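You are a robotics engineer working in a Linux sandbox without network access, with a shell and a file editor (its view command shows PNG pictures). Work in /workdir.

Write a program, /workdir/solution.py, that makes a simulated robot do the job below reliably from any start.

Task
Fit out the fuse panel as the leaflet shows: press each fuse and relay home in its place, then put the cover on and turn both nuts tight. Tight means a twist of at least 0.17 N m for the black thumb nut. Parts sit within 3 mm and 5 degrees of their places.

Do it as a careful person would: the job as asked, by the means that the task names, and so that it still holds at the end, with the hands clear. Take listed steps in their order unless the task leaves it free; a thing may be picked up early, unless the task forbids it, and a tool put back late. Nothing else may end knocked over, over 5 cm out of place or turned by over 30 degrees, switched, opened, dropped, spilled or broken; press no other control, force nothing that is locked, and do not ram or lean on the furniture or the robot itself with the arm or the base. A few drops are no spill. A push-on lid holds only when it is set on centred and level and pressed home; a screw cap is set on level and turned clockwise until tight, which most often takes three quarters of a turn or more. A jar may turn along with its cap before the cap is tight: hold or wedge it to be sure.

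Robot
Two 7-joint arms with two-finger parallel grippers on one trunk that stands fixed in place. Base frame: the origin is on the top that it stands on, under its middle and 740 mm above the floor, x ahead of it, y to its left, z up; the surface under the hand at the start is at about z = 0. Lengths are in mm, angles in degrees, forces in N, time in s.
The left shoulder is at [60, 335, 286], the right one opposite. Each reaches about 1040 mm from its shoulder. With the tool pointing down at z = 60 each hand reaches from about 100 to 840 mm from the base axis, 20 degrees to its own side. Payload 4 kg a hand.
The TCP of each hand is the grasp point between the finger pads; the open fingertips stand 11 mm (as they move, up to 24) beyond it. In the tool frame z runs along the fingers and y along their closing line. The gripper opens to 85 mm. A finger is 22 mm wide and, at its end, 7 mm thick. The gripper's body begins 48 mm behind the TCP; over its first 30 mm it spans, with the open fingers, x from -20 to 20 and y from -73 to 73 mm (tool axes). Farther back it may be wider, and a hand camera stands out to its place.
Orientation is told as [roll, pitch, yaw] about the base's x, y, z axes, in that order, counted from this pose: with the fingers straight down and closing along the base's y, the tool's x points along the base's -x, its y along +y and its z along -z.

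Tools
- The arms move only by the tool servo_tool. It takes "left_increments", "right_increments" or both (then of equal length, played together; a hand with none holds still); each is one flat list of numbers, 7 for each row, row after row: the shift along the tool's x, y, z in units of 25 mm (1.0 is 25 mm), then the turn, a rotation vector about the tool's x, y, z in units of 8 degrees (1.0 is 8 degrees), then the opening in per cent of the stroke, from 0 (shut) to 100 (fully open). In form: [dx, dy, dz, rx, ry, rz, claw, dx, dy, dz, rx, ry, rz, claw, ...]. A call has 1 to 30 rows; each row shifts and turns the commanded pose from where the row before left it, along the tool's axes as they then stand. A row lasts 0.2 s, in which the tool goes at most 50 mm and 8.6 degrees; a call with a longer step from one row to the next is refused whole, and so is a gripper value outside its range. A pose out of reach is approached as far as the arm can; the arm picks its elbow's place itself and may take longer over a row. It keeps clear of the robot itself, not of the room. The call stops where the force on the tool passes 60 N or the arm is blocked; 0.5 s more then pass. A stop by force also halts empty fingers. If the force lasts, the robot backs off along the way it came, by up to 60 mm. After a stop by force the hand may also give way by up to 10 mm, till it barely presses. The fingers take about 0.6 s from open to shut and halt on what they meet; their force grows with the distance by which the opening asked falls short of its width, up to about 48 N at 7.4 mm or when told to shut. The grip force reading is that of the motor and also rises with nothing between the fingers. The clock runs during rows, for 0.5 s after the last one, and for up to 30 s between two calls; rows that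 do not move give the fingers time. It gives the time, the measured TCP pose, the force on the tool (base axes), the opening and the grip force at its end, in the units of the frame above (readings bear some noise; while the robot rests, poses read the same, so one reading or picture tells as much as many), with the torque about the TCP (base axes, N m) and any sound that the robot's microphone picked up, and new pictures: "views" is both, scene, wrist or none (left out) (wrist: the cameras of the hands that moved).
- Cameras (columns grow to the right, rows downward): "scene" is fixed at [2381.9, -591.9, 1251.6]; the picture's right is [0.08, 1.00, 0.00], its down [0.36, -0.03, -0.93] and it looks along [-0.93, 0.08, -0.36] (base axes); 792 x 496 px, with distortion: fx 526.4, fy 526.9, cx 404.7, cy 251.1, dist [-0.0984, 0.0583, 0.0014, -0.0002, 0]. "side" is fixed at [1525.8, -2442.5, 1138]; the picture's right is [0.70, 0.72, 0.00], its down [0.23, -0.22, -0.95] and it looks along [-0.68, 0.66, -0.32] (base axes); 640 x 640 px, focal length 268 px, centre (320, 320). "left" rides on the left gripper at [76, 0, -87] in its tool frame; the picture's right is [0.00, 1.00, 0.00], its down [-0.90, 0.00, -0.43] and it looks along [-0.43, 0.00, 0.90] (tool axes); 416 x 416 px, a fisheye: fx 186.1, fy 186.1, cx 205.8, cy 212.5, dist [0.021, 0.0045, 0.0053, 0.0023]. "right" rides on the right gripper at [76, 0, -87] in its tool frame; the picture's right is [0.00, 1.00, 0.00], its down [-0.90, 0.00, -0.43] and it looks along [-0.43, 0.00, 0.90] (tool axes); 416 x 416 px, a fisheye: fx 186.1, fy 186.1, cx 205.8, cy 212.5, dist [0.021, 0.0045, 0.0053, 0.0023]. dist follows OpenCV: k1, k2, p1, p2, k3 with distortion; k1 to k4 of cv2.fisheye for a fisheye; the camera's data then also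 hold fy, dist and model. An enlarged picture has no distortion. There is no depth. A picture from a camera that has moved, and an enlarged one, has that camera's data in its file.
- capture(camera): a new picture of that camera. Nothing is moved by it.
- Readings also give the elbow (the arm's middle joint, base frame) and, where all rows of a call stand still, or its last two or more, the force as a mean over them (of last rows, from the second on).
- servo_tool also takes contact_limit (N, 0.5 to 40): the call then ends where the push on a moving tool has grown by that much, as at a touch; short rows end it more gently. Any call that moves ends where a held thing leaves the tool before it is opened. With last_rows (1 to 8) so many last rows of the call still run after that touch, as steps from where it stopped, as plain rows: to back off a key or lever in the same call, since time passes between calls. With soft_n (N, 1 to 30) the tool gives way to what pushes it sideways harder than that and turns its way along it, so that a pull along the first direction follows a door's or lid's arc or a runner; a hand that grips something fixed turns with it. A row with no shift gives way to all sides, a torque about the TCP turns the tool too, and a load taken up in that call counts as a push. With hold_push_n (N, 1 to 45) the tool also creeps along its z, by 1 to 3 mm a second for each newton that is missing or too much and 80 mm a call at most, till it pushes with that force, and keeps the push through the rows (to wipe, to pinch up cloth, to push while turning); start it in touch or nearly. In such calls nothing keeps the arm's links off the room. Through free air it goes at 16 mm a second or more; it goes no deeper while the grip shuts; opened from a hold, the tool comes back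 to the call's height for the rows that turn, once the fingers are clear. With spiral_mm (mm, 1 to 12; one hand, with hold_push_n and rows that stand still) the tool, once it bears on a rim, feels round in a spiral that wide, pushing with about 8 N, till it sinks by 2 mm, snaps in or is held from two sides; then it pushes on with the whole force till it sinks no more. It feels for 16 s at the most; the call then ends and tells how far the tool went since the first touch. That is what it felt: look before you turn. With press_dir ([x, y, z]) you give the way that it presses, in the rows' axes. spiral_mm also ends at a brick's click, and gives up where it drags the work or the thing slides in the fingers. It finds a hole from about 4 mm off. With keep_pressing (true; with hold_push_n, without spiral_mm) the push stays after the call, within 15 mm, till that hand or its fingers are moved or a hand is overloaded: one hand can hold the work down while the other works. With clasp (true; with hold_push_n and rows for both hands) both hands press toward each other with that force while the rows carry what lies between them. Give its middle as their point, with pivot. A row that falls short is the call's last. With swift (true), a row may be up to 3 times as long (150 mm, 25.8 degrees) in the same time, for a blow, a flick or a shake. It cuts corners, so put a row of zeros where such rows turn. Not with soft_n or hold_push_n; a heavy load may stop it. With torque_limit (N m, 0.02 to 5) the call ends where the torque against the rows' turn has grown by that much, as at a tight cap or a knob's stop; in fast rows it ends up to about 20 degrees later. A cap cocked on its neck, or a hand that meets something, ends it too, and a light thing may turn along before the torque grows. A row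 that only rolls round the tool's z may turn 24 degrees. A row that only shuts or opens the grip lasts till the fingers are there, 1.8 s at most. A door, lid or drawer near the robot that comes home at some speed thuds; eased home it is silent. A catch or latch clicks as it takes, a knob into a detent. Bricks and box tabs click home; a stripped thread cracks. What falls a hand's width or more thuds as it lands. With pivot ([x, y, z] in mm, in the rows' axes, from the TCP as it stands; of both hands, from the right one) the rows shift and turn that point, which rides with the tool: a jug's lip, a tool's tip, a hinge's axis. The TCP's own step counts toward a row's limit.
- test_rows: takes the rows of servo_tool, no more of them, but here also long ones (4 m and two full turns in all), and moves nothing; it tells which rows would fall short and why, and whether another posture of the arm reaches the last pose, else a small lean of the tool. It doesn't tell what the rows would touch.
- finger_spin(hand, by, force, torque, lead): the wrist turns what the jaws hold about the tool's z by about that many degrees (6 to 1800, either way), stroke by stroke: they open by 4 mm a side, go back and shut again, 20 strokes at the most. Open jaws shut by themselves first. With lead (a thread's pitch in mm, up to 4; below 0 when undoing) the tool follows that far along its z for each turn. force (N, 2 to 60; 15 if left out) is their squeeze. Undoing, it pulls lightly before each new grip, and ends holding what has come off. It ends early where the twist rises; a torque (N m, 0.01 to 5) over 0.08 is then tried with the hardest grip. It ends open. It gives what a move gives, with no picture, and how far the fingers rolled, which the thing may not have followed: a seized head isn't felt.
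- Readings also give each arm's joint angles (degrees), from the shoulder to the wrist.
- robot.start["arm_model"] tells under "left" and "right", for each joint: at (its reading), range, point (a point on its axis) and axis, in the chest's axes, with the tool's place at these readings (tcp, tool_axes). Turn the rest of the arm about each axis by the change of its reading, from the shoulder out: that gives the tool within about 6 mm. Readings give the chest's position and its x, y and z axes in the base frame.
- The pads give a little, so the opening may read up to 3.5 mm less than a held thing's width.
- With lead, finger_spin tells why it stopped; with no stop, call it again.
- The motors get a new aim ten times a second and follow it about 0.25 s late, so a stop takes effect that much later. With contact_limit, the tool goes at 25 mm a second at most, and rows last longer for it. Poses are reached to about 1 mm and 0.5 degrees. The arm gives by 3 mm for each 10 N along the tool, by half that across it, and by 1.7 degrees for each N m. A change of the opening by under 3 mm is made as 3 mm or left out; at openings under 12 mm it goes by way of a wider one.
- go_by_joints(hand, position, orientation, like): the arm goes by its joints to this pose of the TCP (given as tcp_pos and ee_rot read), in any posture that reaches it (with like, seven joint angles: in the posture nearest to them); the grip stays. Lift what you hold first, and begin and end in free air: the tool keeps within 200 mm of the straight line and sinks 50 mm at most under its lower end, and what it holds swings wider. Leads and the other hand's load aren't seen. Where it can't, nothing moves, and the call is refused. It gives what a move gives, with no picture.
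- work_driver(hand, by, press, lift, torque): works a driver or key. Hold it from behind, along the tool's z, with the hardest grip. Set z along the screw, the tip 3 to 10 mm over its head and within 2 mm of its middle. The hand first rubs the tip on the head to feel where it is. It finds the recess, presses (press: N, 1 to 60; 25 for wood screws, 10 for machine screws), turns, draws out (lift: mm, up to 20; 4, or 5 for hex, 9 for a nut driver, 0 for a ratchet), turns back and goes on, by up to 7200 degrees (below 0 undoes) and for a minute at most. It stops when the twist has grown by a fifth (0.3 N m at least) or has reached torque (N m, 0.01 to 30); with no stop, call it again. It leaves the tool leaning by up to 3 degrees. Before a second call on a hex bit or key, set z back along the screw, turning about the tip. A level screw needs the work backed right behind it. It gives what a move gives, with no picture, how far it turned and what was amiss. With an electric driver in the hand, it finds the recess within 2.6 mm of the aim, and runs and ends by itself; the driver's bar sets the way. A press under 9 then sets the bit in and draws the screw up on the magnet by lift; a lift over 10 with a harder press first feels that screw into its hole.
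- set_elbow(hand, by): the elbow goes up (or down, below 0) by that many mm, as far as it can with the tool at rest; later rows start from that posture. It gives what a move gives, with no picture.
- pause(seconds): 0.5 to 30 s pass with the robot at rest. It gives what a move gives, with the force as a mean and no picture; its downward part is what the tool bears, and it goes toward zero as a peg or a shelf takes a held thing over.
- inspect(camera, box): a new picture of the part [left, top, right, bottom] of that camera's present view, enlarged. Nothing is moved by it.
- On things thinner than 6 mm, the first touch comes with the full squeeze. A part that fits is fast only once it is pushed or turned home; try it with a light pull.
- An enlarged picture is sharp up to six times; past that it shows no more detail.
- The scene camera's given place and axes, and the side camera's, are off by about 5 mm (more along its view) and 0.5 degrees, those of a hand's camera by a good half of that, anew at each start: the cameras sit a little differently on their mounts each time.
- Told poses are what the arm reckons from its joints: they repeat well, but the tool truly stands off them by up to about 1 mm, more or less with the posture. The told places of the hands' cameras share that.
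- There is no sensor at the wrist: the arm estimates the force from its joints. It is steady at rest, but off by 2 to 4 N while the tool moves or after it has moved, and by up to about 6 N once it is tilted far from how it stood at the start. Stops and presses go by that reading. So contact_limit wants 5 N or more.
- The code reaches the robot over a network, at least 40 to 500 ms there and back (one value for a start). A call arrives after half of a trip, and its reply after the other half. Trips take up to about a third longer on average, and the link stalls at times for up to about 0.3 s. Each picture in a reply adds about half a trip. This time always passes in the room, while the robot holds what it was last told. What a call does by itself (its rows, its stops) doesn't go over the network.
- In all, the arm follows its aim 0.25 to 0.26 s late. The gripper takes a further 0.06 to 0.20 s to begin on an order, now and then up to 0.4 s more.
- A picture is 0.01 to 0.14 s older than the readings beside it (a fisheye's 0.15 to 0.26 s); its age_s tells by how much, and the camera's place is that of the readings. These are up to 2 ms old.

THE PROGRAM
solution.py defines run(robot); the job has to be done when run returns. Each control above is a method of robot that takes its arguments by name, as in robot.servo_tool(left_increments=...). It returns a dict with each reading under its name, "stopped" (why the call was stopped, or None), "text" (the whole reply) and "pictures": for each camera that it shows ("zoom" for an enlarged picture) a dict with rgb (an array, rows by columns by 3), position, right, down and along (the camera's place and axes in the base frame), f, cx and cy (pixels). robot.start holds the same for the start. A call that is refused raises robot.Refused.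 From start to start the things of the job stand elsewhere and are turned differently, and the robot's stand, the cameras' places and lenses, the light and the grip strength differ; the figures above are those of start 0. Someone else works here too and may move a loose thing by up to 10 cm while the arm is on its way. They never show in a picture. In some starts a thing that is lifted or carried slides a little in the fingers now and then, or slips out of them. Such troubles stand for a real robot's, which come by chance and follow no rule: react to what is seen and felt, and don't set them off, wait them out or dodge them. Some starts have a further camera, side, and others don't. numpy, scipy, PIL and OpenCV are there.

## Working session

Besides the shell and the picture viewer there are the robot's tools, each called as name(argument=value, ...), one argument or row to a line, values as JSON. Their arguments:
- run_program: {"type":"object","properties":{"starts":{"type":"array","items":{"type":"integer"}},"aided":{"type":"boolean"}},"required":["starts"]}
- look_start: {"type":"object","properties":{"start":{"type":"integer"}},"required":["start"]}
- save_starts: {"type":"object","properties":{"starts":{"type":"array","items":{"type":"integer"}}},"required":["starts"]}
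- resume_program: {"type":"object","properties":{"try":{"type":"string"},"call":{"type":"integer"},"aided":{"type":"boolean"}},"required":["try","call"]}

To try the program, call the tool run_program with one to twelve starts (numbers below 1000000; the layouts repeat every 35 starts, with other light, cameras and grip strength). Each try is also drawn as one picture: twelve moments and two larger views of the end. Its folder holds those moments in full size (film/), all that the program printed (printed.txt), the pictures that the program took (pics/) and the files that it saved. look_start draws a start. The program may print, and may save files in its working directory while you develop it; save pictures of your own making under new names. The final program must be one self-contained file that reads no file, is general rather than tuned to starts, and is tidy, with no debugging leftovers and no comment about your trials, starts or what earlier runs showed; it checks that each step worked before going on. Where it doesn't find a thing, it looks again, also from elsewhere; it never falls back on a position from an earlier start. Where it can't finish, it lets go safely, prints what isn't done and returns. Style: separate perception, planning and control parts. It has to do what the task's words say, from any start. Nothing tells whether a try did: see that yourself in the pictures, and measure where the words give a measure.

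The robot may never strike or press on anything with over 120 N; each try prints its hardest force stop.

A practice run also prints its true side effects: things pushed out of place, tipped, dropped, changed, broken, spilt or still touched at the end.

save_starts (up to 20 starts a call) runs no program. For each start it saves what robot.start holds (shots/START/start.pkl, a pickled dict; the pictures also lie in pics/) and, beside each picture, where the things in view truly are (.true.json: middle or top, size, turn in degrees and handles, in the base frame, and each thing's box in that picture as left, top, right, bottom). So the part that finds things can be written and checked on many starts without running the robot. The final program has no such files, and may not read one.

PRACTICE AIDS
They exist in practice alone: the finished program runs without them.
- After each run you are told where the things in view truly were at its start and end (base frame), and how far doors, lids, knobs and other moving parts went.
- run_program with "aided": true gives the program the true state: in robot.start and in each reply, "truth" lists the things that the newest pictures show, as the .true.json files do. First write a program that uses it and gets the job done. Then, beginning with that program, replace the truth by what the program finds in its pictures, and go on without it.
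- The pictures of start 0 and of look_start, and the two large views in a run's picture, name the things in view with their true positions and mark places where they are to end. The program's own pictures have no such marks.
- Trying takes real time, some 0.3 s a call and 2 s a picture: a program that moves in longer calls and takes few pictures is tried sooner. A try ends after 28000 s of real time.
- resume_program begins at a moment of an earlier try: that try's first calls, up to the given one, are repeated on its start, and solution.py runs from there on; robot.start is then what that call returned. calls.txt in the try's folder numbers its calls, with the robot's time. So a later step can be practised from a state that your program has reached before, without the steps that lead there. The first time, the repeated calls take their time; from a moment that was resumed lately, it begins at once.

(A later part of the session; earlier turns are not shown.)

```bash
cd /workdir/dev/src; cat a_head.py b_models.py
```

```text
"""Fit out the fuse panel: relays, fuses, cover and thumb nuts, in the leaflet's order.

The parts lie on their sides, so one hand picks a part from above and passes it to the other, which
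takes it by its head and presses it home. Lengths are in mm, angles in degrees, poses are 4x4
matrices in the base frame unless a name says otherwise.
"""
import itertools
from collections import deque
from contextlib import suppress
from dataclasses import dataclass, field
from functools import cache, cached_property, partial

import cv2
import numpy as np
from scipy import ndimage
from scipy.optimize import least_squares
from scipy.sparse.csgraph import dijkstra
from scipy.spatial import ConvexHull
from scipy.spatial.transform import Rotation

# ======================================================================================
# Geometry
# ======================================================================================

X, Y, Z = np.eye(3)
DOWN = np.diag([-1.0, 1.0, -1.0])


def length(v):
    return np.sqrt(dot(v, v))


def unit(v):
    return v / np.maximum(length(v), 1e-9)[..., None]


def dot(a, b):
    return np.einsum("...i,...i", a, b)


def rotation(vector):
    """Rotation matrix (or a stack of them) from a rotation vector."""
    matrices = Rotation.from_rotvec(np.reshape(vector, (-1, 3)), degrees=True).as_matrix()
    return matrices.reshape(*np.shape(vector), 3)


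def turn(axis, degrees):
    return rotation(np.asarray(degrees)[..., None] * axis)


def rotvec(R):
    return Rotation.from_matrix(R).as_rotvec(degrees=True)


def swing(a, b):
    """The shortest rotation that takes direction a to direction b."""
    return turn(unit(np.cross(a, b)), angle_between(a, b))


def angle_between(a, b):
    return np.degrees(np.arccos(np.clip(dot(unit(a), unit(b)), -1, 1)))


def heading(v):
    return np.degrees(np.arctan2(v[1], v[0]))


def pose(p=(0, 0, 0), R=np.eye(3)):
    """Pose (or a stack of them) from positions and rotations."""
    p, R = np.asarray(p, float), np.asarray(R, float)
    T = np.zeros(np.broadcast_shapes(p.shape[:-1], R.shape[:-2]) + (4, 4))
    T[..., :3, :3], T[..., :3, 3], T[..., 3, 3] = R, p, 1
    return T


def inverse(T):
    return np.linalg.inv(T)


def place(T, points):
    """Points given in the frame T (or in each of a stack), seen from outside."""
    points = np.asarray(points, float)
    moved = points @ np.swapaxes(T[..., :3, :3], -1, -2)
    return moved + (T[..., :3, 3] if points.ndim == 1 else T[..., None, :3, 3])


def shifted(T, by):
    return pose(T[..., :3, 3] + by, T[..., :3, :3])


def at_height(T, z):
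    return shifted(T, (z - T[2, 3]) * Z)


def nudged(T, step):
    """T shifted by step[:3] and turned about its own origin by the rotation vector step[3:]."""
    return pose(T[..., :3, 3] + step[..., :3], rotation(step[..., 3:]) @ T[..., :3, :3])


def difference(T, start):
    """The step for which nudged(start, step) is T."""
    return np.r_[T[:3, 3] - start[:3, 3], rotvec(T[:3, :3] @ start[:3, :3].T)]


def apart(A, B):
    """Distance and angle between two poses."""
    step = difference(A, B)
    return np.linalg.norm(step[:3]), np.linalg.norm(step[3:])


def line(start, goal):
    """Poses along a straight way, each as far from the last as the tool goes in one row."""
    distance, angle = apart(goal, start)
    count = int(max(distance / 45, angle / 8)) + 1
    return nudged(start, np.outer(np.arange(1, count + 1) / count, difference(goal, start)))


def tool_axes(yaw):
    """Tool orientation: fingers down, turned by yaw."""
    return turn(Z, yaw) @ DOWN


def upright(R):
    """The nearest orientation with z straight down."""
    return swing(R[:, 2], -Z) @ R


def grid(*axes):
    return np.stack(np.meshgrid(*axes, indexing="ij"), -1).reshape(-1, len(axes)).astype(float)


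def spins(count):
    """Poses that divide a full turn about z evenly."""
    return pose(R=turn(Z, np.arange(count) * 360 / count))


def extent(e):
    return (-e, e) if np.isscalar(e) else e


def box(x, y, z):
    """A box, as the map from the cube of half width 1; each extent is a half width or two limits."""
    limits = np.array([extent(x), extent(y), extent(z)], float)
    return pose(limits.mean(1), np.diag(np.ptp(limits, axis=1) / 2))


def post(radius, z):
    """Four boxes that together enclose a cylinder closely."""
    return spins(8)[:4] @ box(radius, 0.41 * radius, z)


def bulk(boxes):
    """Half widths of boxes along the base axes."""
    return np.abs(boxes[..., :3, :3]).sum(-1)


def clearance(bodies, obstacles, enough):
    """The gap between each body (a row of boxes) and the obstacles, up to enough; below 0 they overlap."""
    between = bodies[:, :, None, :3, 3] - obstacles[:, :3, 3]
    near = (np.abs(between) < bulk(bodies)[:, :, None] + bulk(obstacles) + enough).all(-1)
    body, member, obstacle = np.nonzero(near)
    sides = np.concatenate([bodies[body, member, :3, :3], obstacles[obstacle, :3, :3]], -1)
    rows = np.swapaxes(sides, 1, 2)
    crossed = np.cross(rows[:, :3, None], rows[:, None, 3:]).reshape(-1, 9, 3)
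    axes = unit(np.concatenate([rows, crossed], 1) + 1e-6)
    gaps = np.abs(dot(axes, between[near][:, None])) - np.abs(axes @ sides).sum(-1)
    least = np.full(len(bodies), float(enough))
    np.minimum.at(least, body, gaps.max(-1))
    return least


# ======================================================================================
# Models: what the things of the job look like and where they belong
# ======================================================================================


def cuboid(x, y, z):
    return grid(extent(x), extent(y), extent(z))


def drum(radius, z, sides=36):
    ring = radius * turn(Z, np.arange(sides) * 360 / sides) @ X
    return np.vstack([ring + level * Z for level in extent(z)])


def blade(at, yaw, width, reach):
    """Corners of a flat contact with a tapered tip."""
    corners = np.vstack([cuboid(width / 2, 0.4, (0, reach - 1.8)), cuboid(width / 2 - 1.2, 0.2, [reach])])
    return place(pose(at, turn(Z, yaw)), corners)


def sheet(z):
    return z - 0.02, z + 0.02


@dataclass
class Piece:
    """The convex hull of some corners, grown by a rounding. No colour means the thing's own."""
    corners: np.ndarray
    colour: str = None
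    rounding: float = 0.0
    creases: bool = False

    @cached_property
    def hull(self):
        return ConvexHull(self.corners)

    @cached_property
    def edges(self):
        """Points along the edges, with the edge's direction and the normals on either side."""
        normals, rows = self.hull.equations[:, :3], []
        for i, neighbours in enumerate(self.hull.neighbors):
            for j in neighbours:
                if i < j and normals[i] @ normals[j] < 0.9999:
                    a, b = self.corners[np.intersect1d(*self.hull.simplices[[i, j]])]
                    n = round(length(b - a) / 0.7)
                    rows += [(a + (b - a) * (k + 0.5) / n, unit(b - a), *normals[[i, j]]) for k in range(n)]
        return np.swapaxes(rows, 0, 1)

    @cached_property
    def skin(self):
        """Points spread over the faces, with their normals."""
        random = np.random.default_rng(0)
        triangles = self.corners[self.hull.simplices]
        area = length(np.cross(triangles[:, 1] - triangles[:, 0], triangles[:, 2] - triangles[:, 0]))
        chosen = random.choice(len(area), int(12 * area.sum() ** 0.3), p=area / area.sum())
        points = np.einsum("nk,nki->ni", random.dirichlet([1, 1, 1], len(chosen)), triangles[chosen])
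        return points, self.hull.equations[chosen, :3]

    def outline(self, eye, margin=0.0):
        """Points and directions of the edges that show from the eye."""
        points, tangents, left, right = self.edges
        sees_left, sees_right = dot(left, eye - points) > 0, dot(right, eye - points) > 0
        rim = sees_left != sees_right
        crease = sees_left & sees_right & (dot(left, right) < 0.6) & self.creases
        outward = unit(np.cross(tangents, eye - points))
        outward *= np.sign(dot(outward, left + right))[:, None]
        points = points + (self.rounding + margin) * np.where(rim[:, None], outward, unit(left + right))
        return np.c_[points, tangents][rim | crease]

    def hides(self, points, eye):
        planes = np.unique(self.hull.equations.round(5), axis=0)
        outside = points @ planes[:, :3].T + planes[:, 3] - self.rounding
        slope = unit(eye - points) @ planes[:, :3].T + 1e-9
        crossing = -outside / slope
        return np.where(slope < 0, crossing, 0.1).max(1) < np.where(slope > 0, crossing, np.inf).min(1)


class Shape:
    """Pieces, with a sample of the edges and faces that show from each of many directions."""

    def __init__(self, pieces, samples=80, directions=500, solid=True):
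        self.pieces, self.samples, self.solid = pieces, samples, solid
        heights = np.linspace(-1, 1, directions)
        round_about = turn(Z, 137.508 * np.arange(len(heights))) @ X
        self.directions = round_about * np.sqrt(1 - heights**2)[:, None] + np.outer(heights, Z)
        self.corners = np.vstack([piece.corners for piece in pieces])
        self.pins = [piece for piece in pieces if piece.colour == "brass"]
        self.colours = list(dict.fromkeys(piece.colour for piece in pieces)) + ["not brass"] * bool(self.pins)

    @cached_property
    def aspects(self):
        return [np.array(table, np.float32) for table in zip(*map(self.aspect, 170 * self.directions))]

    def aspect(self, eye):
        edges, faces = [], [(0, 0, 0, -1)]
        for piece in self.pieces:
            points, normals = piece.skin
            points = points[(dot(normals, eye - points) > 0) & (piece.colour != "any")]
            colour = np.full(len(points), self.colours.index(piece.colour))
            for found, rows in ((edges, piece.outline(eye)), (faces, np.c_[points, colour])):
                for other in self.pieces:
                    if other is not piece and self.solid:
                        rows = rows[~other.hides(rows[:, :3], eye)]
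                found += list(rows)
        for pin in self.pins:
            beside = pin.outline(eye, margin=1.2)[:, :3]
            for other in self.pins:
                beside = beside[~other.hides(2 * beside - eye, eye)]
            faces += [(*point, len(self.colours) - 1) for point in beside]
        edges, faces = np.array(edges), np.array(faces)
        apparent = np.cumsum(length(np.cross(edges[:, 3:], eye - edges[:, :3])))
        return (edges[np.searchsorted(apparent, np.linspace(0, apparent[-1], self.samples))],
                faces[np.linspace(0, len(faces) - 1, self.samples).astype(int)])

    def seen_from(self, eye, poses):
        """For each pose: edge rows (point, direction) and face rows (point, colour number)."""
        toward = np.einsum("ni,nij->nj", eye - poses[:, :3, 3], poses[:, :3, :3])
        nearest = np.argmax(toward @ self.directions.T, axis=1)
        return [table[nearest] for table in self.aspects]


@dataclass(eq=False)
class Pinch:
    """A way to hold a thing: the jaws close along the frame's y, and must cover a share of the contacts."""
    frame: np.ndarray
    width: float
    contacts: np.ndarray
    share: float


def pinches_round(frames, width, x, z, share):
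    contacts = grid(np.linspace(*extent(x), 7), [0], np.linspace(*extent(z), 9))
    return [Pinch(frame, width, contacts, share) for frame in frames]


def pinch_endwise(body, pins, tips, share=0.7):
    frame = pose(pins / 2 * Z, turn(X, 90))
    return Pinch(frame, body + pins, np.c_[tips, np.zeros(len(tips))] @ frame[:3, :3], share)


@dataclass(eq=False)
class Form:
    """The build of a thing. Its frame lies in the middle of what the fingers hold, with z into its seat."""
    shape: Shape
    socket: Shape  # what shows of its empty seat
    boxes: np.ndarray
    pinches: list
    rests: np.ndarray  # the poses in which it lies on a level top, but for its heading
    twins: np.ndarray  # turns that leave it looking nearly the same
    hold: float  # z down to which the fingertips reach when it is put in place
    stroke: float  # how far it goes down from meeting its seat to being home
    ways: int = 1  # in how many headings it fits its seat

    @cached_property
    def radius(self):
        return length(place(self.boxes, cuboid(1, 1, 1))).max()


def pin_pieces(layout, z, width, reach, colour):
    return [Piece(blade((*at, z), yaw, width, reach), colour) for at, yaw in layout]


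def socket_shape(layout, z, plate, slot):
    holes = [place(pose((*at, 0), turn(Z, yaw)), cuboid(slot / 2, 1, sheet(z))) for at, yaw in layout]
    return Shape([Piece(corners, "any") for corners in [cuboid(*plate, sheet(z)), *holes]], 120, 1, solid=False)


FUSE_PINS = [((-8.3, 0), 0), ((8.3, 0), 0)]
RELAY_PINS = [((0, -8.4), 90), ((-8.4, 0), 90), ((8.4, 0), 90), ((0, 8.4), 0)]
FLASHER_PINS = [((0, -8.4), 0), ((-8.4, 2), 90), ((8.4, 2), 90)]
CUBE_TURNS = pose(R=Rotation.create_group("O").as_matrix())

FUSE = Form(
    Shape([Piece(cuboid(14.1, 3.95, (-10.3, -7.8)), rounding=0.5, creases=True),
           Piece(cuboid(13.5, 3.4, (-7.8, 10.3)), rounding=0.5, creases=True),
           *pin_pieces(FUSE_PINS, 10.8, 8, 12.7, "any")]),
    socket_shape(FUSE_PINS, 10.8, (14.35, 3.3), 9.2),
    np.array([box(14.6, 4.45, 10.8), box(12.3, 0.4, (10.8, 23.5))]),
    [*pinches_round(spins(4)[1:2], 29.2, 4, 10, 0.18), *pinches_round(spins(1), 8.9, 14, 10, 0.25),
     pinch_endwise(21.6, 12.7, [(-7, 0), (7, 0)], 0.52)],
    pose(np.outer([4.45, 14.6, 10.8, 23.5], Z), [turn(X, 90), turn(Y, 90), np.eye(3), DOWN]),
    CUBE_TURNS, hold=5.2, stroke=12.7, ways=2)
RELAY = Form(
    Shape([Piece(cuboid(13, 13, 12), rounding=1, creases=True), *pin_pieces(RELAY_PINS, 13, 6.3, 11.5, "brass")], 120),
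    socket_shape(RELAY_PINS, 13, (13.9, 13.9), 7.4),
    np.array([box(14, 14, 13), box(8.8, (-11.5, 8.8), (13, 24.5))]),
    [*pinches_round(spins(4)[:2], 28, 13, 12, 0.15), pinch_endwise(26, 11.5, [at for at, _ in RELAY_PINS])],
    np.array([*pose(14 * Z, turn(X, 90)) @ spins(4), pose(13 * Z), pose(24.5 * Z, DOWN)]),
    CUBE_TURNS, hold=4, stroke=11.5)
FLASHER = Form(
    Shape([Piece(drum(13.9, (-15.75, 13)), rounding=1, creases=True), Piece(drum(14.9, (14.25, 16.25)), "any", 0.5),
           *pin_pieces(FLASHER_PINS, 16.75, 6.3, 11.5, "brass")], 120),
    socket_shape(FLASHER_PINS, 16.75, (13.9, 13.9), 7.4),
    np.array([*post(15, 16.75), box(8.8, (-8.8, 5.2), (16.75, 28.25))]),
    [*pinches_round(spins(36)[:18], 30, 2, 14, 0.35), pinch_endwise(33.5, 11.5, [at for at, _ in FLASHER_PINS])],
    np.array([*pose(15.4 * Z, turn(X, 90)) @ spins(6), pose(16.75 * Z), pose(28.25 * Z, DOWN)]),
    spins(24), hold=3, stroke=11.5)
NUT = Form(
    Shape([Piece(drum(11.3, 5), creases=True), Piece(drum(3.7, sheet(-5.1), 24), "any"), Piece(drum(7.5, (5, 10)))]),
    Shape([Piece(np.vstack([drum(3, (-2.7, 10), 24), drum(2.3, [-3.5], 24)]), "any", creases=True)]),
    np.array([*post(12, 5), box(6, 6, (5, 10))]),
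    [*pinches_round(spins(24)[:12], 23.5, 1, 4.5, 0.4), pinch_endwise(10, 5, grid([-5, 5], [-5, 5]))],
    np.array([pose(10 * Z, DOWN), pose(5 * Z), pose(12 * Z, turn(X, 90))]), CUBE_TURNS, hold=1.5, stroke=13)
COVER = Form(
    Shape([Piece(cuboid(27.5, 5.6, 7), "any", rounding=2), Piece(cuboid(91.5, 77.5, sheet(9)), "any"),
           *(Piece(cuboid(17.2, 13, sheet(55)) + x * X, "any") for x in (-108.7, 108.7)),
           *(Piece(drum(3.6, sheet(55), 24) + x * X, "any") for x in (-114, 114))], 300, solid=False),
    None,
    np.array([box(30, 8, 9), box(91.5, 77.5, (9, 59)), box(126, 13, (55, 59))]),
    [*pinches_round(spins(1), 16, 10, 8, 0.4), *pinches_round(spins(4)[1:2], 60, 7, 8, 0.5)],
    pose(59 * Z, DOWN)[None], spins(1), hold=6, stroke=17.5, ways=2)
HOOD = np.array([box(91.5, 77.5, (9, 73))])  # from the top of the seated cover down to the table
PLUGS = FUSE, RELAY, FLASHER

# The panel's frame lies on the table under the middle of its inner row of fuses.
SOCKET_HEIGHT = 24
STUDS = pose([(-114, 2, 0), (114, 2, 0)])
FIXTURES = np.array([
    box(128, (-80, 84), (0, 4)), box(87.5, (-72.5, 76.5), (0, SOCKET_HEIGHT)),
    *(stud @ solid for stud in STUDS for solid in (*post(10, (0, 14)), box(3, 3, (0, 31.5)))),
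    box((-334, -164), (-76.5, 15), (0, 17)), box((-345, -154), (-76.5, 15), (0, 3)),
    box((-339, -163), (50.5, 90.5), (0, 16)), box((-349.5, -153), (50.5, 90.5), (0, 3))])
EASEL = np.array([pose(R=turn(X, -25)) @ box((-6, 426), (-2, 130), (0, 305))])  # in the frame of its near corner
BOARD = Shape([Piece(cuboid(210, 148.5, sheet(0)), "any")], 400, 1, solid=False)
BOARD_PLACE = pose(R=turn(X, 60)) @ pose((210, 148.5, 0))
TABLE = box(2000, 2000, (-100, 0))
MOUNTS = np.vstack([shifted(post(50, (0, 190)), (60, y, 0)) for y in (-330, 330)])
TRUNK = np.array([*post(50, (0, 70)), box((-100, 73), 28, (68, 105)),
                  pose(105 * Z, turn(Y, -14)) @ box(22, 22, (0, 900)), *MOUNTS])


@dataclass(eq=False)
class Kind:
    name: str
    form: Form
    colour: str
    seats: np.ndarray  # in the panel's frame

    @property
    def sure(self):
        """The score from which a close sighting is believed; plain grey things are the easiest to mistake."""
        return 0.46 if self.form is NUT else 0.4 if self.colour in ("white", "silver", "black") else 0.36


def fuse_kind(colour):
    rows = {0: "yellow blue green orange yellow green", -46: "green yellow red yellow blue orange"}
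    at = [(28 * i - 70, y, SOCKET_HEIGHT + 10.8)
          for y, row in rows.items() for i, name in enumerate(row.split()) if name == colour]
    return Kind(f"{colour} fuse", FUSE, colour, pose(at, tool_axes(90)))


LEAFLET = [
    *(Kind(f"{colour} relay", RELAY, colour, pose([(x, 52, SOCKET_HEIGHT + 13)], DOWN))
      for colour, x in (("brown", -66), ("white", -22), ("black", 22))),
    Kind("flasher relay", FLASHER, "silver", pose([(66, 52, SOCKET_HEIGHT + 16.75)], DOWN)),
    *map(fuse_kind, ("yellow", "green", "orange", "red", "blue")),
    Kind("cover", COVER, "black", pose([(0, 2, 73)], DOWN)),
    Kind("thumb nut", NUT, "black", STUDS @ spins(2) @ pose(28.5 * Z, DOWN))]
PANEL = Shape([Piece(place(seat, piece.corners), "any") for kind in LEAFLET if kind.form in PLUGS
               for seat in kind.seats for piece in kind.form.socket.pieces], 600, 1, solid=False)


@dataclass(eq=False)
class Thing:
    kind: Kind
    T: np.ndarray
    score: float = 1.0

    @property
    def boxes(self):
        return self.T @ self.kind.form.boxes
```

```bash
cd /workdir/dev/src; cat c_see.py
```

```text
# ======================================================================================
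# Perception: pictures, and poses fitted to their edges and colours
# ======================================================================================

# Ranges of hue, saturation and brightness, after the table's grey has been scaled to (1, 1, 1).
COLOURS = {
    "red": ((-15, 8), (0.65, 1), (0.4, 9)),
    "orange": ((17, 40), (0.75, 1), (0.6, 9)),
    "brown": ((12, 24), (0.45, 0.68), (0.35, 1.4)),
    "brass": ((38, 44), (0.55, 1), (0.25, 9)),
    "yellow": ((46, 64), (0.65, 1), (0.6, 9)),
    "green": ((115, 160), (0.55, 1), (0.3, 9)),
    "blue": ((205, 235), (0.6, 1), (0.4, 9)),
    "white": ((-60, 300), (0, 0.12), (1.1, 9)),
    "black": ((-60, 300), (0, 0.2), (0, 0.6)),
    "silver": ((-60, 300), (0, 0.2), (0.5, 9)),
}
EDGE_BINS = 12
FREE = 1e3


class View:
    """One undistorted picture and the pose of the camera that took it."""

    def __init__(self, picture, T, grey):
        self.image = picture["rgb"].astype(np.float32) / np.float32(grey)
        red = cv2.blur(picture["rgb"][..., 0], (3, 3))
        self.glare = red > min(max(0.92 * red.max(), 1.15 * grey[0]), 245)
        self.T, self.f = T, picture["f"]
        self.centre = np.array([picture["cx"], picture["cy"]])
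        self.size = np.array(self.image.shape[1::-1])
        self.colour_maps = {}

    def project(self, points):
        q = (points - self.T[:3, 3]) @ self.T[:3, :3]
        return q[..., :2] / np.maximum(q[..., 2:], 1) * self.f + self.centre

    def pixels(self, points):
        """Rows and columns of the points, and whether they are in the picture."""
        at = np.rint(self.project(points)).astype(int)
        within = np.clip(at, 0, self.size - 1)
        return within[..., 1], within[..., 0], (at == within).all(-1)

    def rays(self, at):
        xy = (at - self.centre) / self.f
        return xy @ self.T[:3, :2].T + self.T[:3, 2]

    def colour(self, name):
        """How well each pixel matches a named colour, from 0 to 1."""
        if name.startswith("not "):
            return 1 - self.colour(name[4:])
        if name not in self.colour_maps:
            hsv = cv2.cvtColor(cv2.blur(self.image, (3, 3)), cv2.COLOR_RGB2HSV)
            hsv[..., 0] = (hsv[..., 0] + 60) % 360 - 60
            low, high = np.float32(COLOURS[name]).T
            excess = np.maximum(low - hsv, hsv - high) / np.float32([4, 0.28, 0.25])
            gleam = (name == "brass") & self.glare & (hsv[..., 0] > 38) & (hsv[..., 0] < 100) & (hsv[..., 1] > 0.1)
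            self.colour_maps[name] = np.maximum(np.clip(1 - excess, 0, 1).prod(-1), gleam)
        return self.colour_maps[name]

    def share(self, colour, points, size):
        """How much of a patch of the given size round each point has the colour."""
        if not len(points):
            return np.zeros(0)
        pixels = int(size * self.f / length(points.mean(0) - self.T[:3, 3])) + 1
        v, u, inside = self.pixels(points)
        return inside * cv2.blur(self.colour(colour), (pixels, pixels))[v, u]

    @cached_property
    def edges(self):
        """Pixels and normal directions of the sharp edges; soft shadows are left out."""
        def gradient(blur):
            level = np.log(cv2.GaussianBlur(self.image, (0, 0), blur) + 0.3)
            return cv2.Sobel(level, -1, 1, 0, scale=500) + 1j * cv2.Sobel(level, -1, 0, 1, scale=500)

        fine = gradient(1.0)
        fine = np.take_along_axis(fine, np.abs(fine).argmax(-1)[..., None], -1)[..., 0]
        strength = np.abs(fine)
        floor = np.clip(4 * np.percentile(strength, 30), 28, 50)
        found = cv2.Canny(fine.real.astype(np.int16), fine.imag.astype(np.int16), floor, 2 * floor, L2gradient=True)
        sharp = strength > 1.3 * np.abs(gradient(3.0)).max(-1)
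        leading = strength > 0.35 * ndimage.maximum_filter(strength, 1 + 2 * int(np.clip(self.f / 200, 1, 6)))
        rows, columns = np.nonzero((found > 0) & sharp & leading)
        return np.c_[columns, rows], np.angle(fine[rows, columns], deg=True)

    @cached_property
    def nearest_edges(self):
        """For each direction and pixel, the nearest edge pixel that runs about that way."""
        at, normals = self.edges
        nearest = np.full((EDGE_BINS, *self.image.shape[:2], 2), -999, np.int16)
        for i in range(EDGE_BINS):
            chosen = at[np.abs((normals - i * 180 / EDGE_BINS + 90) % 180 - 90) < 19]
            if len(chosen):
                blank = np.ones(self.image.shape[:2], np.uint8)
                blank[chosen[:, 1], chosen[:, 0]] = 0
                _, labels = cv2.distanceTransformWithLabels(blank, cv2.DIST_L2, 5, labelType=cv2.DIST_LABEL_PIXEL)
                nearest[i] = chosen[labels - 1]
        return nearest

    def match(self, shape, poses):
        """Pair the shape's edge points with edges of the picture.

        Returns the points, the normals of the planes in which the camera sees the edges, the
        offsets from the points to the rays of their partners, and which points are in the picture.
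        """
        rows = shape.seen_from(self.T[:3, 3], poses)[0]
        points = place(poses, rows[..., :3])
        sight = points - self.T[:3, 3]
        normals = unit(np.cross(sight, rows[..., 3:] @ np.swapaxes(poses[:, :3, :3], 1, 2)))
        direction = np.arctan2(normals @ self.T[:3, 1], normals @ self.T[:3, 0])
        v, u, inside = self.pixels(points)
        rays = unit(self.rays(self.nearest_edges[np.rint(direction / np.pi * EDGE_BINS).astype(int) % EDGE_BINS, v, u]))
        return points, normals, rays * length(sight)[..., None] - sight, inside


def align(shape, start, views, slack, reaches, axes=np.eye(3), moved=0.0):
    """Draw poses onto the pictures' edges, from up to each reach in turn.

    slack tells how far they are likely to be off: along the three axes, then about them.
    Returns the poses, and how unlikely each has become.
    """
    frame = np.kron(np.eye(2), axes)
    stiffness = frame @ np.diag(1 / np.square(slack)) @ frame.T
    moved = np.broadcast_to(moved, (len(start), 6)) @ frame.T
    poses = nudged(start, moved)
    for reach in reaches:
        H, g = np.tile(stiffness + 0.02 * np.eye(6), (len(start), 1, 1)), -moved @ stiffness
        for view in views:
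            points, normals, offsets, inside = view.match(shape, poses)
            J = np.concatenate([normals, np.radians(np.cross(points - poses[:, None, :3, 3], normals))], -1)
            weights = inside * 60 / shape.samples / reach / (1 + dot(offsets, offsets) / reach**2) ** 2
            weighted = np.swapaxes(J * weights[..., None], 1, 2)
            H += weighted @ J
            g += dot(weighted, dot(offsets, normals)[:, None])
        step = np.linalg.solve(H, g[..., None])[..., 0]
        poses, moved = nudged(poses, step), moved + step
    return poses, dot(moved @ stiffness, moved)


def edge_score(shape, poses, views, tolerance):
    """The share of the shape's edges that the pictures show, for each pose."""
    hits, seen = np.zeros((2, len(poses)))
    for view in views:
        _, _, offsets, inside = view.match(shape, poses)
        hits += np.sum(inside * np.exp(-dot(offsets, offsets) / tolerance**2), 1)
        seen += inside.sum(1)
    return hits / np.maximum(seen, shape.samples)


def colour_score(shape, colour, poses, views):
    """How well the shape's faces have their colours in the pictures, for each pose."""
    names = [name or colour for name in shape.colours]
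    hits, seen = np.zeros((2, len(names), len(poses)))
    for view in views:
        rows = shape.seen_from(view.T[:3, 3], poses)[1]
        v, u, inside = view.pixels(place(poses, rows[..., :3]))
        for i, name in enumerate(names):
            if name != "any":
                mine = inside & (rows[..., 3] == i)
                hits[i] += np.sum(mine * view.colour(name)[v, u], 1)
                seen[i] += mine.sum(1)
    return np.sqrt(np.prod((hits + 0.5) / (seen + 0.5), 0))


def ranked(shape, colour, poses, views, tolerance, keep):
    """The best of the poses and their scores, from 0 to 1; best first."""
    scores = np.concatenate([edge_score(shape, some, views, tolerance) * colour_score(shape, colour, some, views)
                             for some in np.array_split(poses, len(poses) // 500 + 1)])
    sunk = -(poses[:, 2, :3] @ shape.corners.T + poses[:, 2, 3:]).min(1)
    scores *= np.clip(1.3 - sunk / (3 + 5 * tolerance), 0, 1)
    order = np.argsort(-scores)[:keep]
    return poses[order], scores[order]


def best_fit(shape, colour, guesses, views, slack, twins=spins(1), reach=4.0, tolerance=0.6):
    """The pose that explains the pictures best, worked out from rough guesses, and its score."""
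    poses, _ = ranked(shape, colour, guesses, views, reach, 24000 // shape.samples)
    poses, _ = align(shape, poses, views, slack, np.geomspace(reach, tolerance, 8))
    random = np.random.default_rng(0)
    for _ in range(2):
        poses, _ = ranked(shape, colour, poses, views, tolerance, 4)
        steps = random.normal(size=(12, len(poses), 6)) * np.minimum(np.divide(slack, 3), [1, 1, 1, 3, 3, 3])
        poses = np.vstack([*nudged(poses, steps), *(poses[:, None] @ twins)])
        poses, _ = align(shape, poses, views, slack, np.geomspace(3, 0.7, 7) * tolerance)
    poses, scores = ranked(shape, colour, poses, views, tolerance, 1)
    return poses[0], scores[0]


def refine(shape, colour, T, views, slack, axes=np.eye(3), twins=spins(1)):
    """A pose that is known to about the slack, corrected from the pictures, and its score."""
    count = 120 + 12 * len(twins)
    nudges = np.random.default_rng(0).normal(size=(count, 6)) * slack * np.linspace(0, 1.5, count)[:, None]
    starts = np.resize(T @ twins, (count, 4, 4))
    poses, oddness = align(shape, starts, views, slack, np.geomspace(2, 0.3, 9), axes, nudges)
    scores = edge_score(shape, poses, views, 0.5) * colour_score(shape, colour, poses, views)
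    best = np.argmax(scores - 0.004 * oddness)
    return poses[best], scores[best]


LEVEL = [FREE, FREE, 3, 0.3, 0.3, FREE]
LOOSE = [FREE] * 6


def find_panel(view, about):
    """The panel's pose in a wide picture, and its score."""
    guesses = grid(np.arange(-100, 101, 4), np.arange(-60, 61, 4), [-8, 0, 8])
    guesses = pose(about + guesses * (X + Y), turn(Z, guesses[:, 2]))
    return best_fit(PANEL, None, guesses, [view], [FREE, FREE, 8, 0.5, 0.5, FREE], reach=3, tolerance=1.2)


def calibrate(views, panel):
    """From pictures of the panel: the camera's true pose in its told frame, the panel's pose, and the misfit."""
    sightings = []
    for view in views:
        guesses = shifted(panel, grid(np.arange(-15, 16, 2.5), np.arange(-15, 16, 2.5), [0]))
        seen, quality = best_fit(PANEL, None, guesses, [view], [FREE, FREE, 10, 1, 1, 3], reach=2.5)
        points, normals, offsets, inside = (found[0] for found in view.match(PANEL, seen[None]))
        good = inside & (length(offsets) < 0.7) & (quality > 0.4)
        rays = unit(points + offsets - view.T[:3, 3])
        planes = unit(normals - rays * dot(normals, rays)[:, None]) @ view.T[:3, :3]
        sightings.append((view.T, place(inverse(seen), points[good]), planes[good]))

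    def unpack(values):
        return nudged(np.eye(4), values[:6]), pose((*values[6:8], 0), turn(Z, values[8]))

    def misfit(values):
        mount, T = unpack(values)
        errors = [dot(planes, place(inverse(told @ mount) @ T, points)) for told, points, planes in sightings]
        return np.concatenate([*errors, values[:6] / [4, 4, 4, 0.5, 0.5, 0.5]])

    solved = least_squares(misfit, np.r_[np.zeros(6), panel[:2, 3], heading(panel[:3, 0])])
    return (*unpack(solved.x), solved.fun.std() if len(solved.fun) > 800 else np.inf)


def floor_under(points, fixtures):
    """The height of the fixture, if any, that stands on each point of the table."""
    within = (np.abs(place(inverse(fixtures), points + Z)) < 1).all(-1)
    return np.max(within * (fixtures[:, 2, 3] + bulk(fixtures)[:, 2])[:, None], axis=0)


def hidden(points, eye, solid):
    """Which of the points a box hides from the eye."""
    start, ends = place(inverse(solid), eye), place(inverse(solid), points)
    crossings = (np.array([-1, 1])[:, None, None] - start) / (ends - start + 1e-9)
    return np.maximum(crossings.min(0).max(-1), 0) < np.minimum(crossings.max(0).min(-1), 1)


def resting_poses(form, points, headings):
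    return shifted((spins(headings)[:, None] @ form.rests).reshape(-1, 4, 4), points[:, None]).reshape(-1, 4, 4)


def spot(view, kind, points):
    """Things of a kind that seem to lie at some of the given points of the floor."""
    form = kind.form
    points = points[view.share(kind.colour, points + 1.3 * form.rests[0, :3, 3], 20) > (0.12 if form is NUT else 0.25)]
    poses = resting_poses(form, points, 5 if form is NUT else 18)
    if form.shape.pins:
        pins, standing = place(poses, form.boxes[-1, :3, 3]), np.abs(poses[:, 2, 2]) > 0.9
        poses = poses[np.where(standing, view.share("brass", pins, 24) > 0.01, view.share("brass", pins, 10) > 0.08)]
    if not len(poses):
        return []
    poses, _ = ranked(form.shape, kind.colour, poses, [view], 4, 400)
    poses, _ = align(form.shape, poses, [view], [FREE, FREE, 1.5, 6, 6, FREE], np.geomspace(4, 1, 7))
    poses, scores = ranked(form.shape, kind.colour, poses, [view], 1, 400)
    return distinct([Thing(kind, T, score) for T, score in zip(poses, scores) if score > 0.1])


def spot_cover(view, kind, points):
    """The cover, if it seems to stand at one of the given points of the table."""
    points = points[np.unique(points // 18, axis=0, return_index=True)[1]]
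    poses, _ = ranked(COVER.shape, kind.colour, resting_poses(COVER, points, 19), [view], 8, 1000)
    poses, _ = align(COVER.shape, poses, [view], LEVEL, np.geomspace(10, 2, 5))
    T, score = best_fit(COVER.shape, kind.colour, poses, [view], LEVEL, reach=3, tolerance=1.5)
    return [Thing(kind, T, score)] if score > 0.33 and view.share("silver", T[None, :3, 3], 120) > 0.7 else []


def distinct(things):
    """Of sightings of one kind that lie on each other, only the best scoring; best first."""
    kept = []
    for thing in sorted(things, key=lambda thing: -thing.score):
        if all(other.kind is not thing.kind or length((thing.T - other.T)[:2, 3]) > 20 for other in kept):
            kept.append(thing)
    return kept


def locate(thing, views):
    """The thing as close pictures from several sides show it: lying level, or else in any attitude."""
    form, colour = thing.kind.form, thing.kind.colour
    foot = np.r_[thing.T[:2, 3], max(place(thing.T, form.shape.corners)[:, 2].min(), 0)]
    around = foot + grid([-8, 0, 8], [-8, 0, 8], [0])
    if form is COVER:
        return Thing(thing.kind, *best_fit(form.shape, colour, resting_poses(form, around, 90), views, LEVEL, reach=8,
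                                           tolerance=1.6))
    level, level_score = best_fit(form.shape, colour, resting_poses(form, around, 18), views, LEVEL)
    cloud = foot + grid(np.arange(-21, 22, 3), np.arange(-21, 22, 3), np.arange(3, 34, 3))
    likely = np.min([view.share(colour, cloud, 20) for view in views], 0) - length(cloud - thing.T[:3, 3]) / 150
    tumbled = pose(np.resize(cloud[np.argsort(-likely)[:30]], (3000, 3)), Rotation.random(3000, 0).as_matrix())
    leans = np.random.default_rng(0).normal(size=(500, 2, 6)) * [3, 3, 4, 20, 20, 20]
    guesses = np.vstack([*nudged(np.array([level, thing.T]), leans), tumbled])
    loose, loose_score = best_fit(form.shape, colour, guesses, views, LOOSE, form.twins)
    if level_score > loose_score - 0.04:
        return Thing(thing.kind, level, level_score)
    return Thing(thing.kind, loose, loose_score)


def long_lines(points):
    """The straight runs of over 200 mm among points of the table: the length of each, and a frame at its near end."""
    for R in turn(Z, np.arange(-30, 30, 0.5)):
        along, across = np.floor((points @ R)[:, :2] / (4, 3)).T
        row, cell = np.divmod(np.unique(1000 * across + along + 100), 1000)
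        ends = np.flatnonzero(np.abs(np.diff(cell, append=1e9)) + 9 * np.diff(row, append=1e9) > 3)
        for first, last in zip(np.r_[0, ends + 1], ends):
            if last - first > 50:
                yield 4 * (last - first), pose(R @ (4 * (cell[first] - 100), 3 * row[first], 0), R)


def find_leaflet(views, panel):
    """The frame at the near end of the leaflet's foot: the first long line left of the panel with a board on it."""
    def leftness(line):
        return place(line[1], line[0] / 2 * X)[1]

    rays = [(view.T[:3, 3], view.rays(view.edges[0])) for view in views]
    points = np.vstack([eye - sight * eye[2] / sight[:, 2:] for eye, sight in rays])
    points = points[(points[:, 1] > panel[1, 3] + 125) & (length(points - (500, 200, 0)) < 400)]
    lines = sorted(long_lines(points), key=leftness)
    while lines:
        count = sum(leftness(line) < leftness(lines[0]) + 25 for line in lines)
        (span, foot), lines = max(lines[:count], key=lambda line: line[0]), lines[count:]
        shifts = grid(np.arange(-130, 70, 3) + span / 2, np.arange(-18, 13, 3), np.arange(-2, 3))
        guesses = foot @ pose(shifts * (X + Y), turn(Z, shifts[:, 2])) @ pose(-span / 2 * X) @ BOARD_PLACE
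        board, score = best_fit(BOARD, None, guesses, views, [FREE, FREE, 0.1, 0.1, 0.1, FREE], reach=3, tolerance=1.5)
        if score > 0.4:  # printed lines can pass for its ends, so it is slid to where most of its outline shows
            slid = board @ pose(np.outer(np.arange(-300, 300, 1.5), X))
            matches = [view.match(BOARD, slid) for view in views]
            shown = np.any([inside & (length(offsets) < 2) for _, _, offsets, inside in matches], 0)
            return slid[shown.sum(1).argmax()] @ inverse(BOARD_PLACE)
    return None
```

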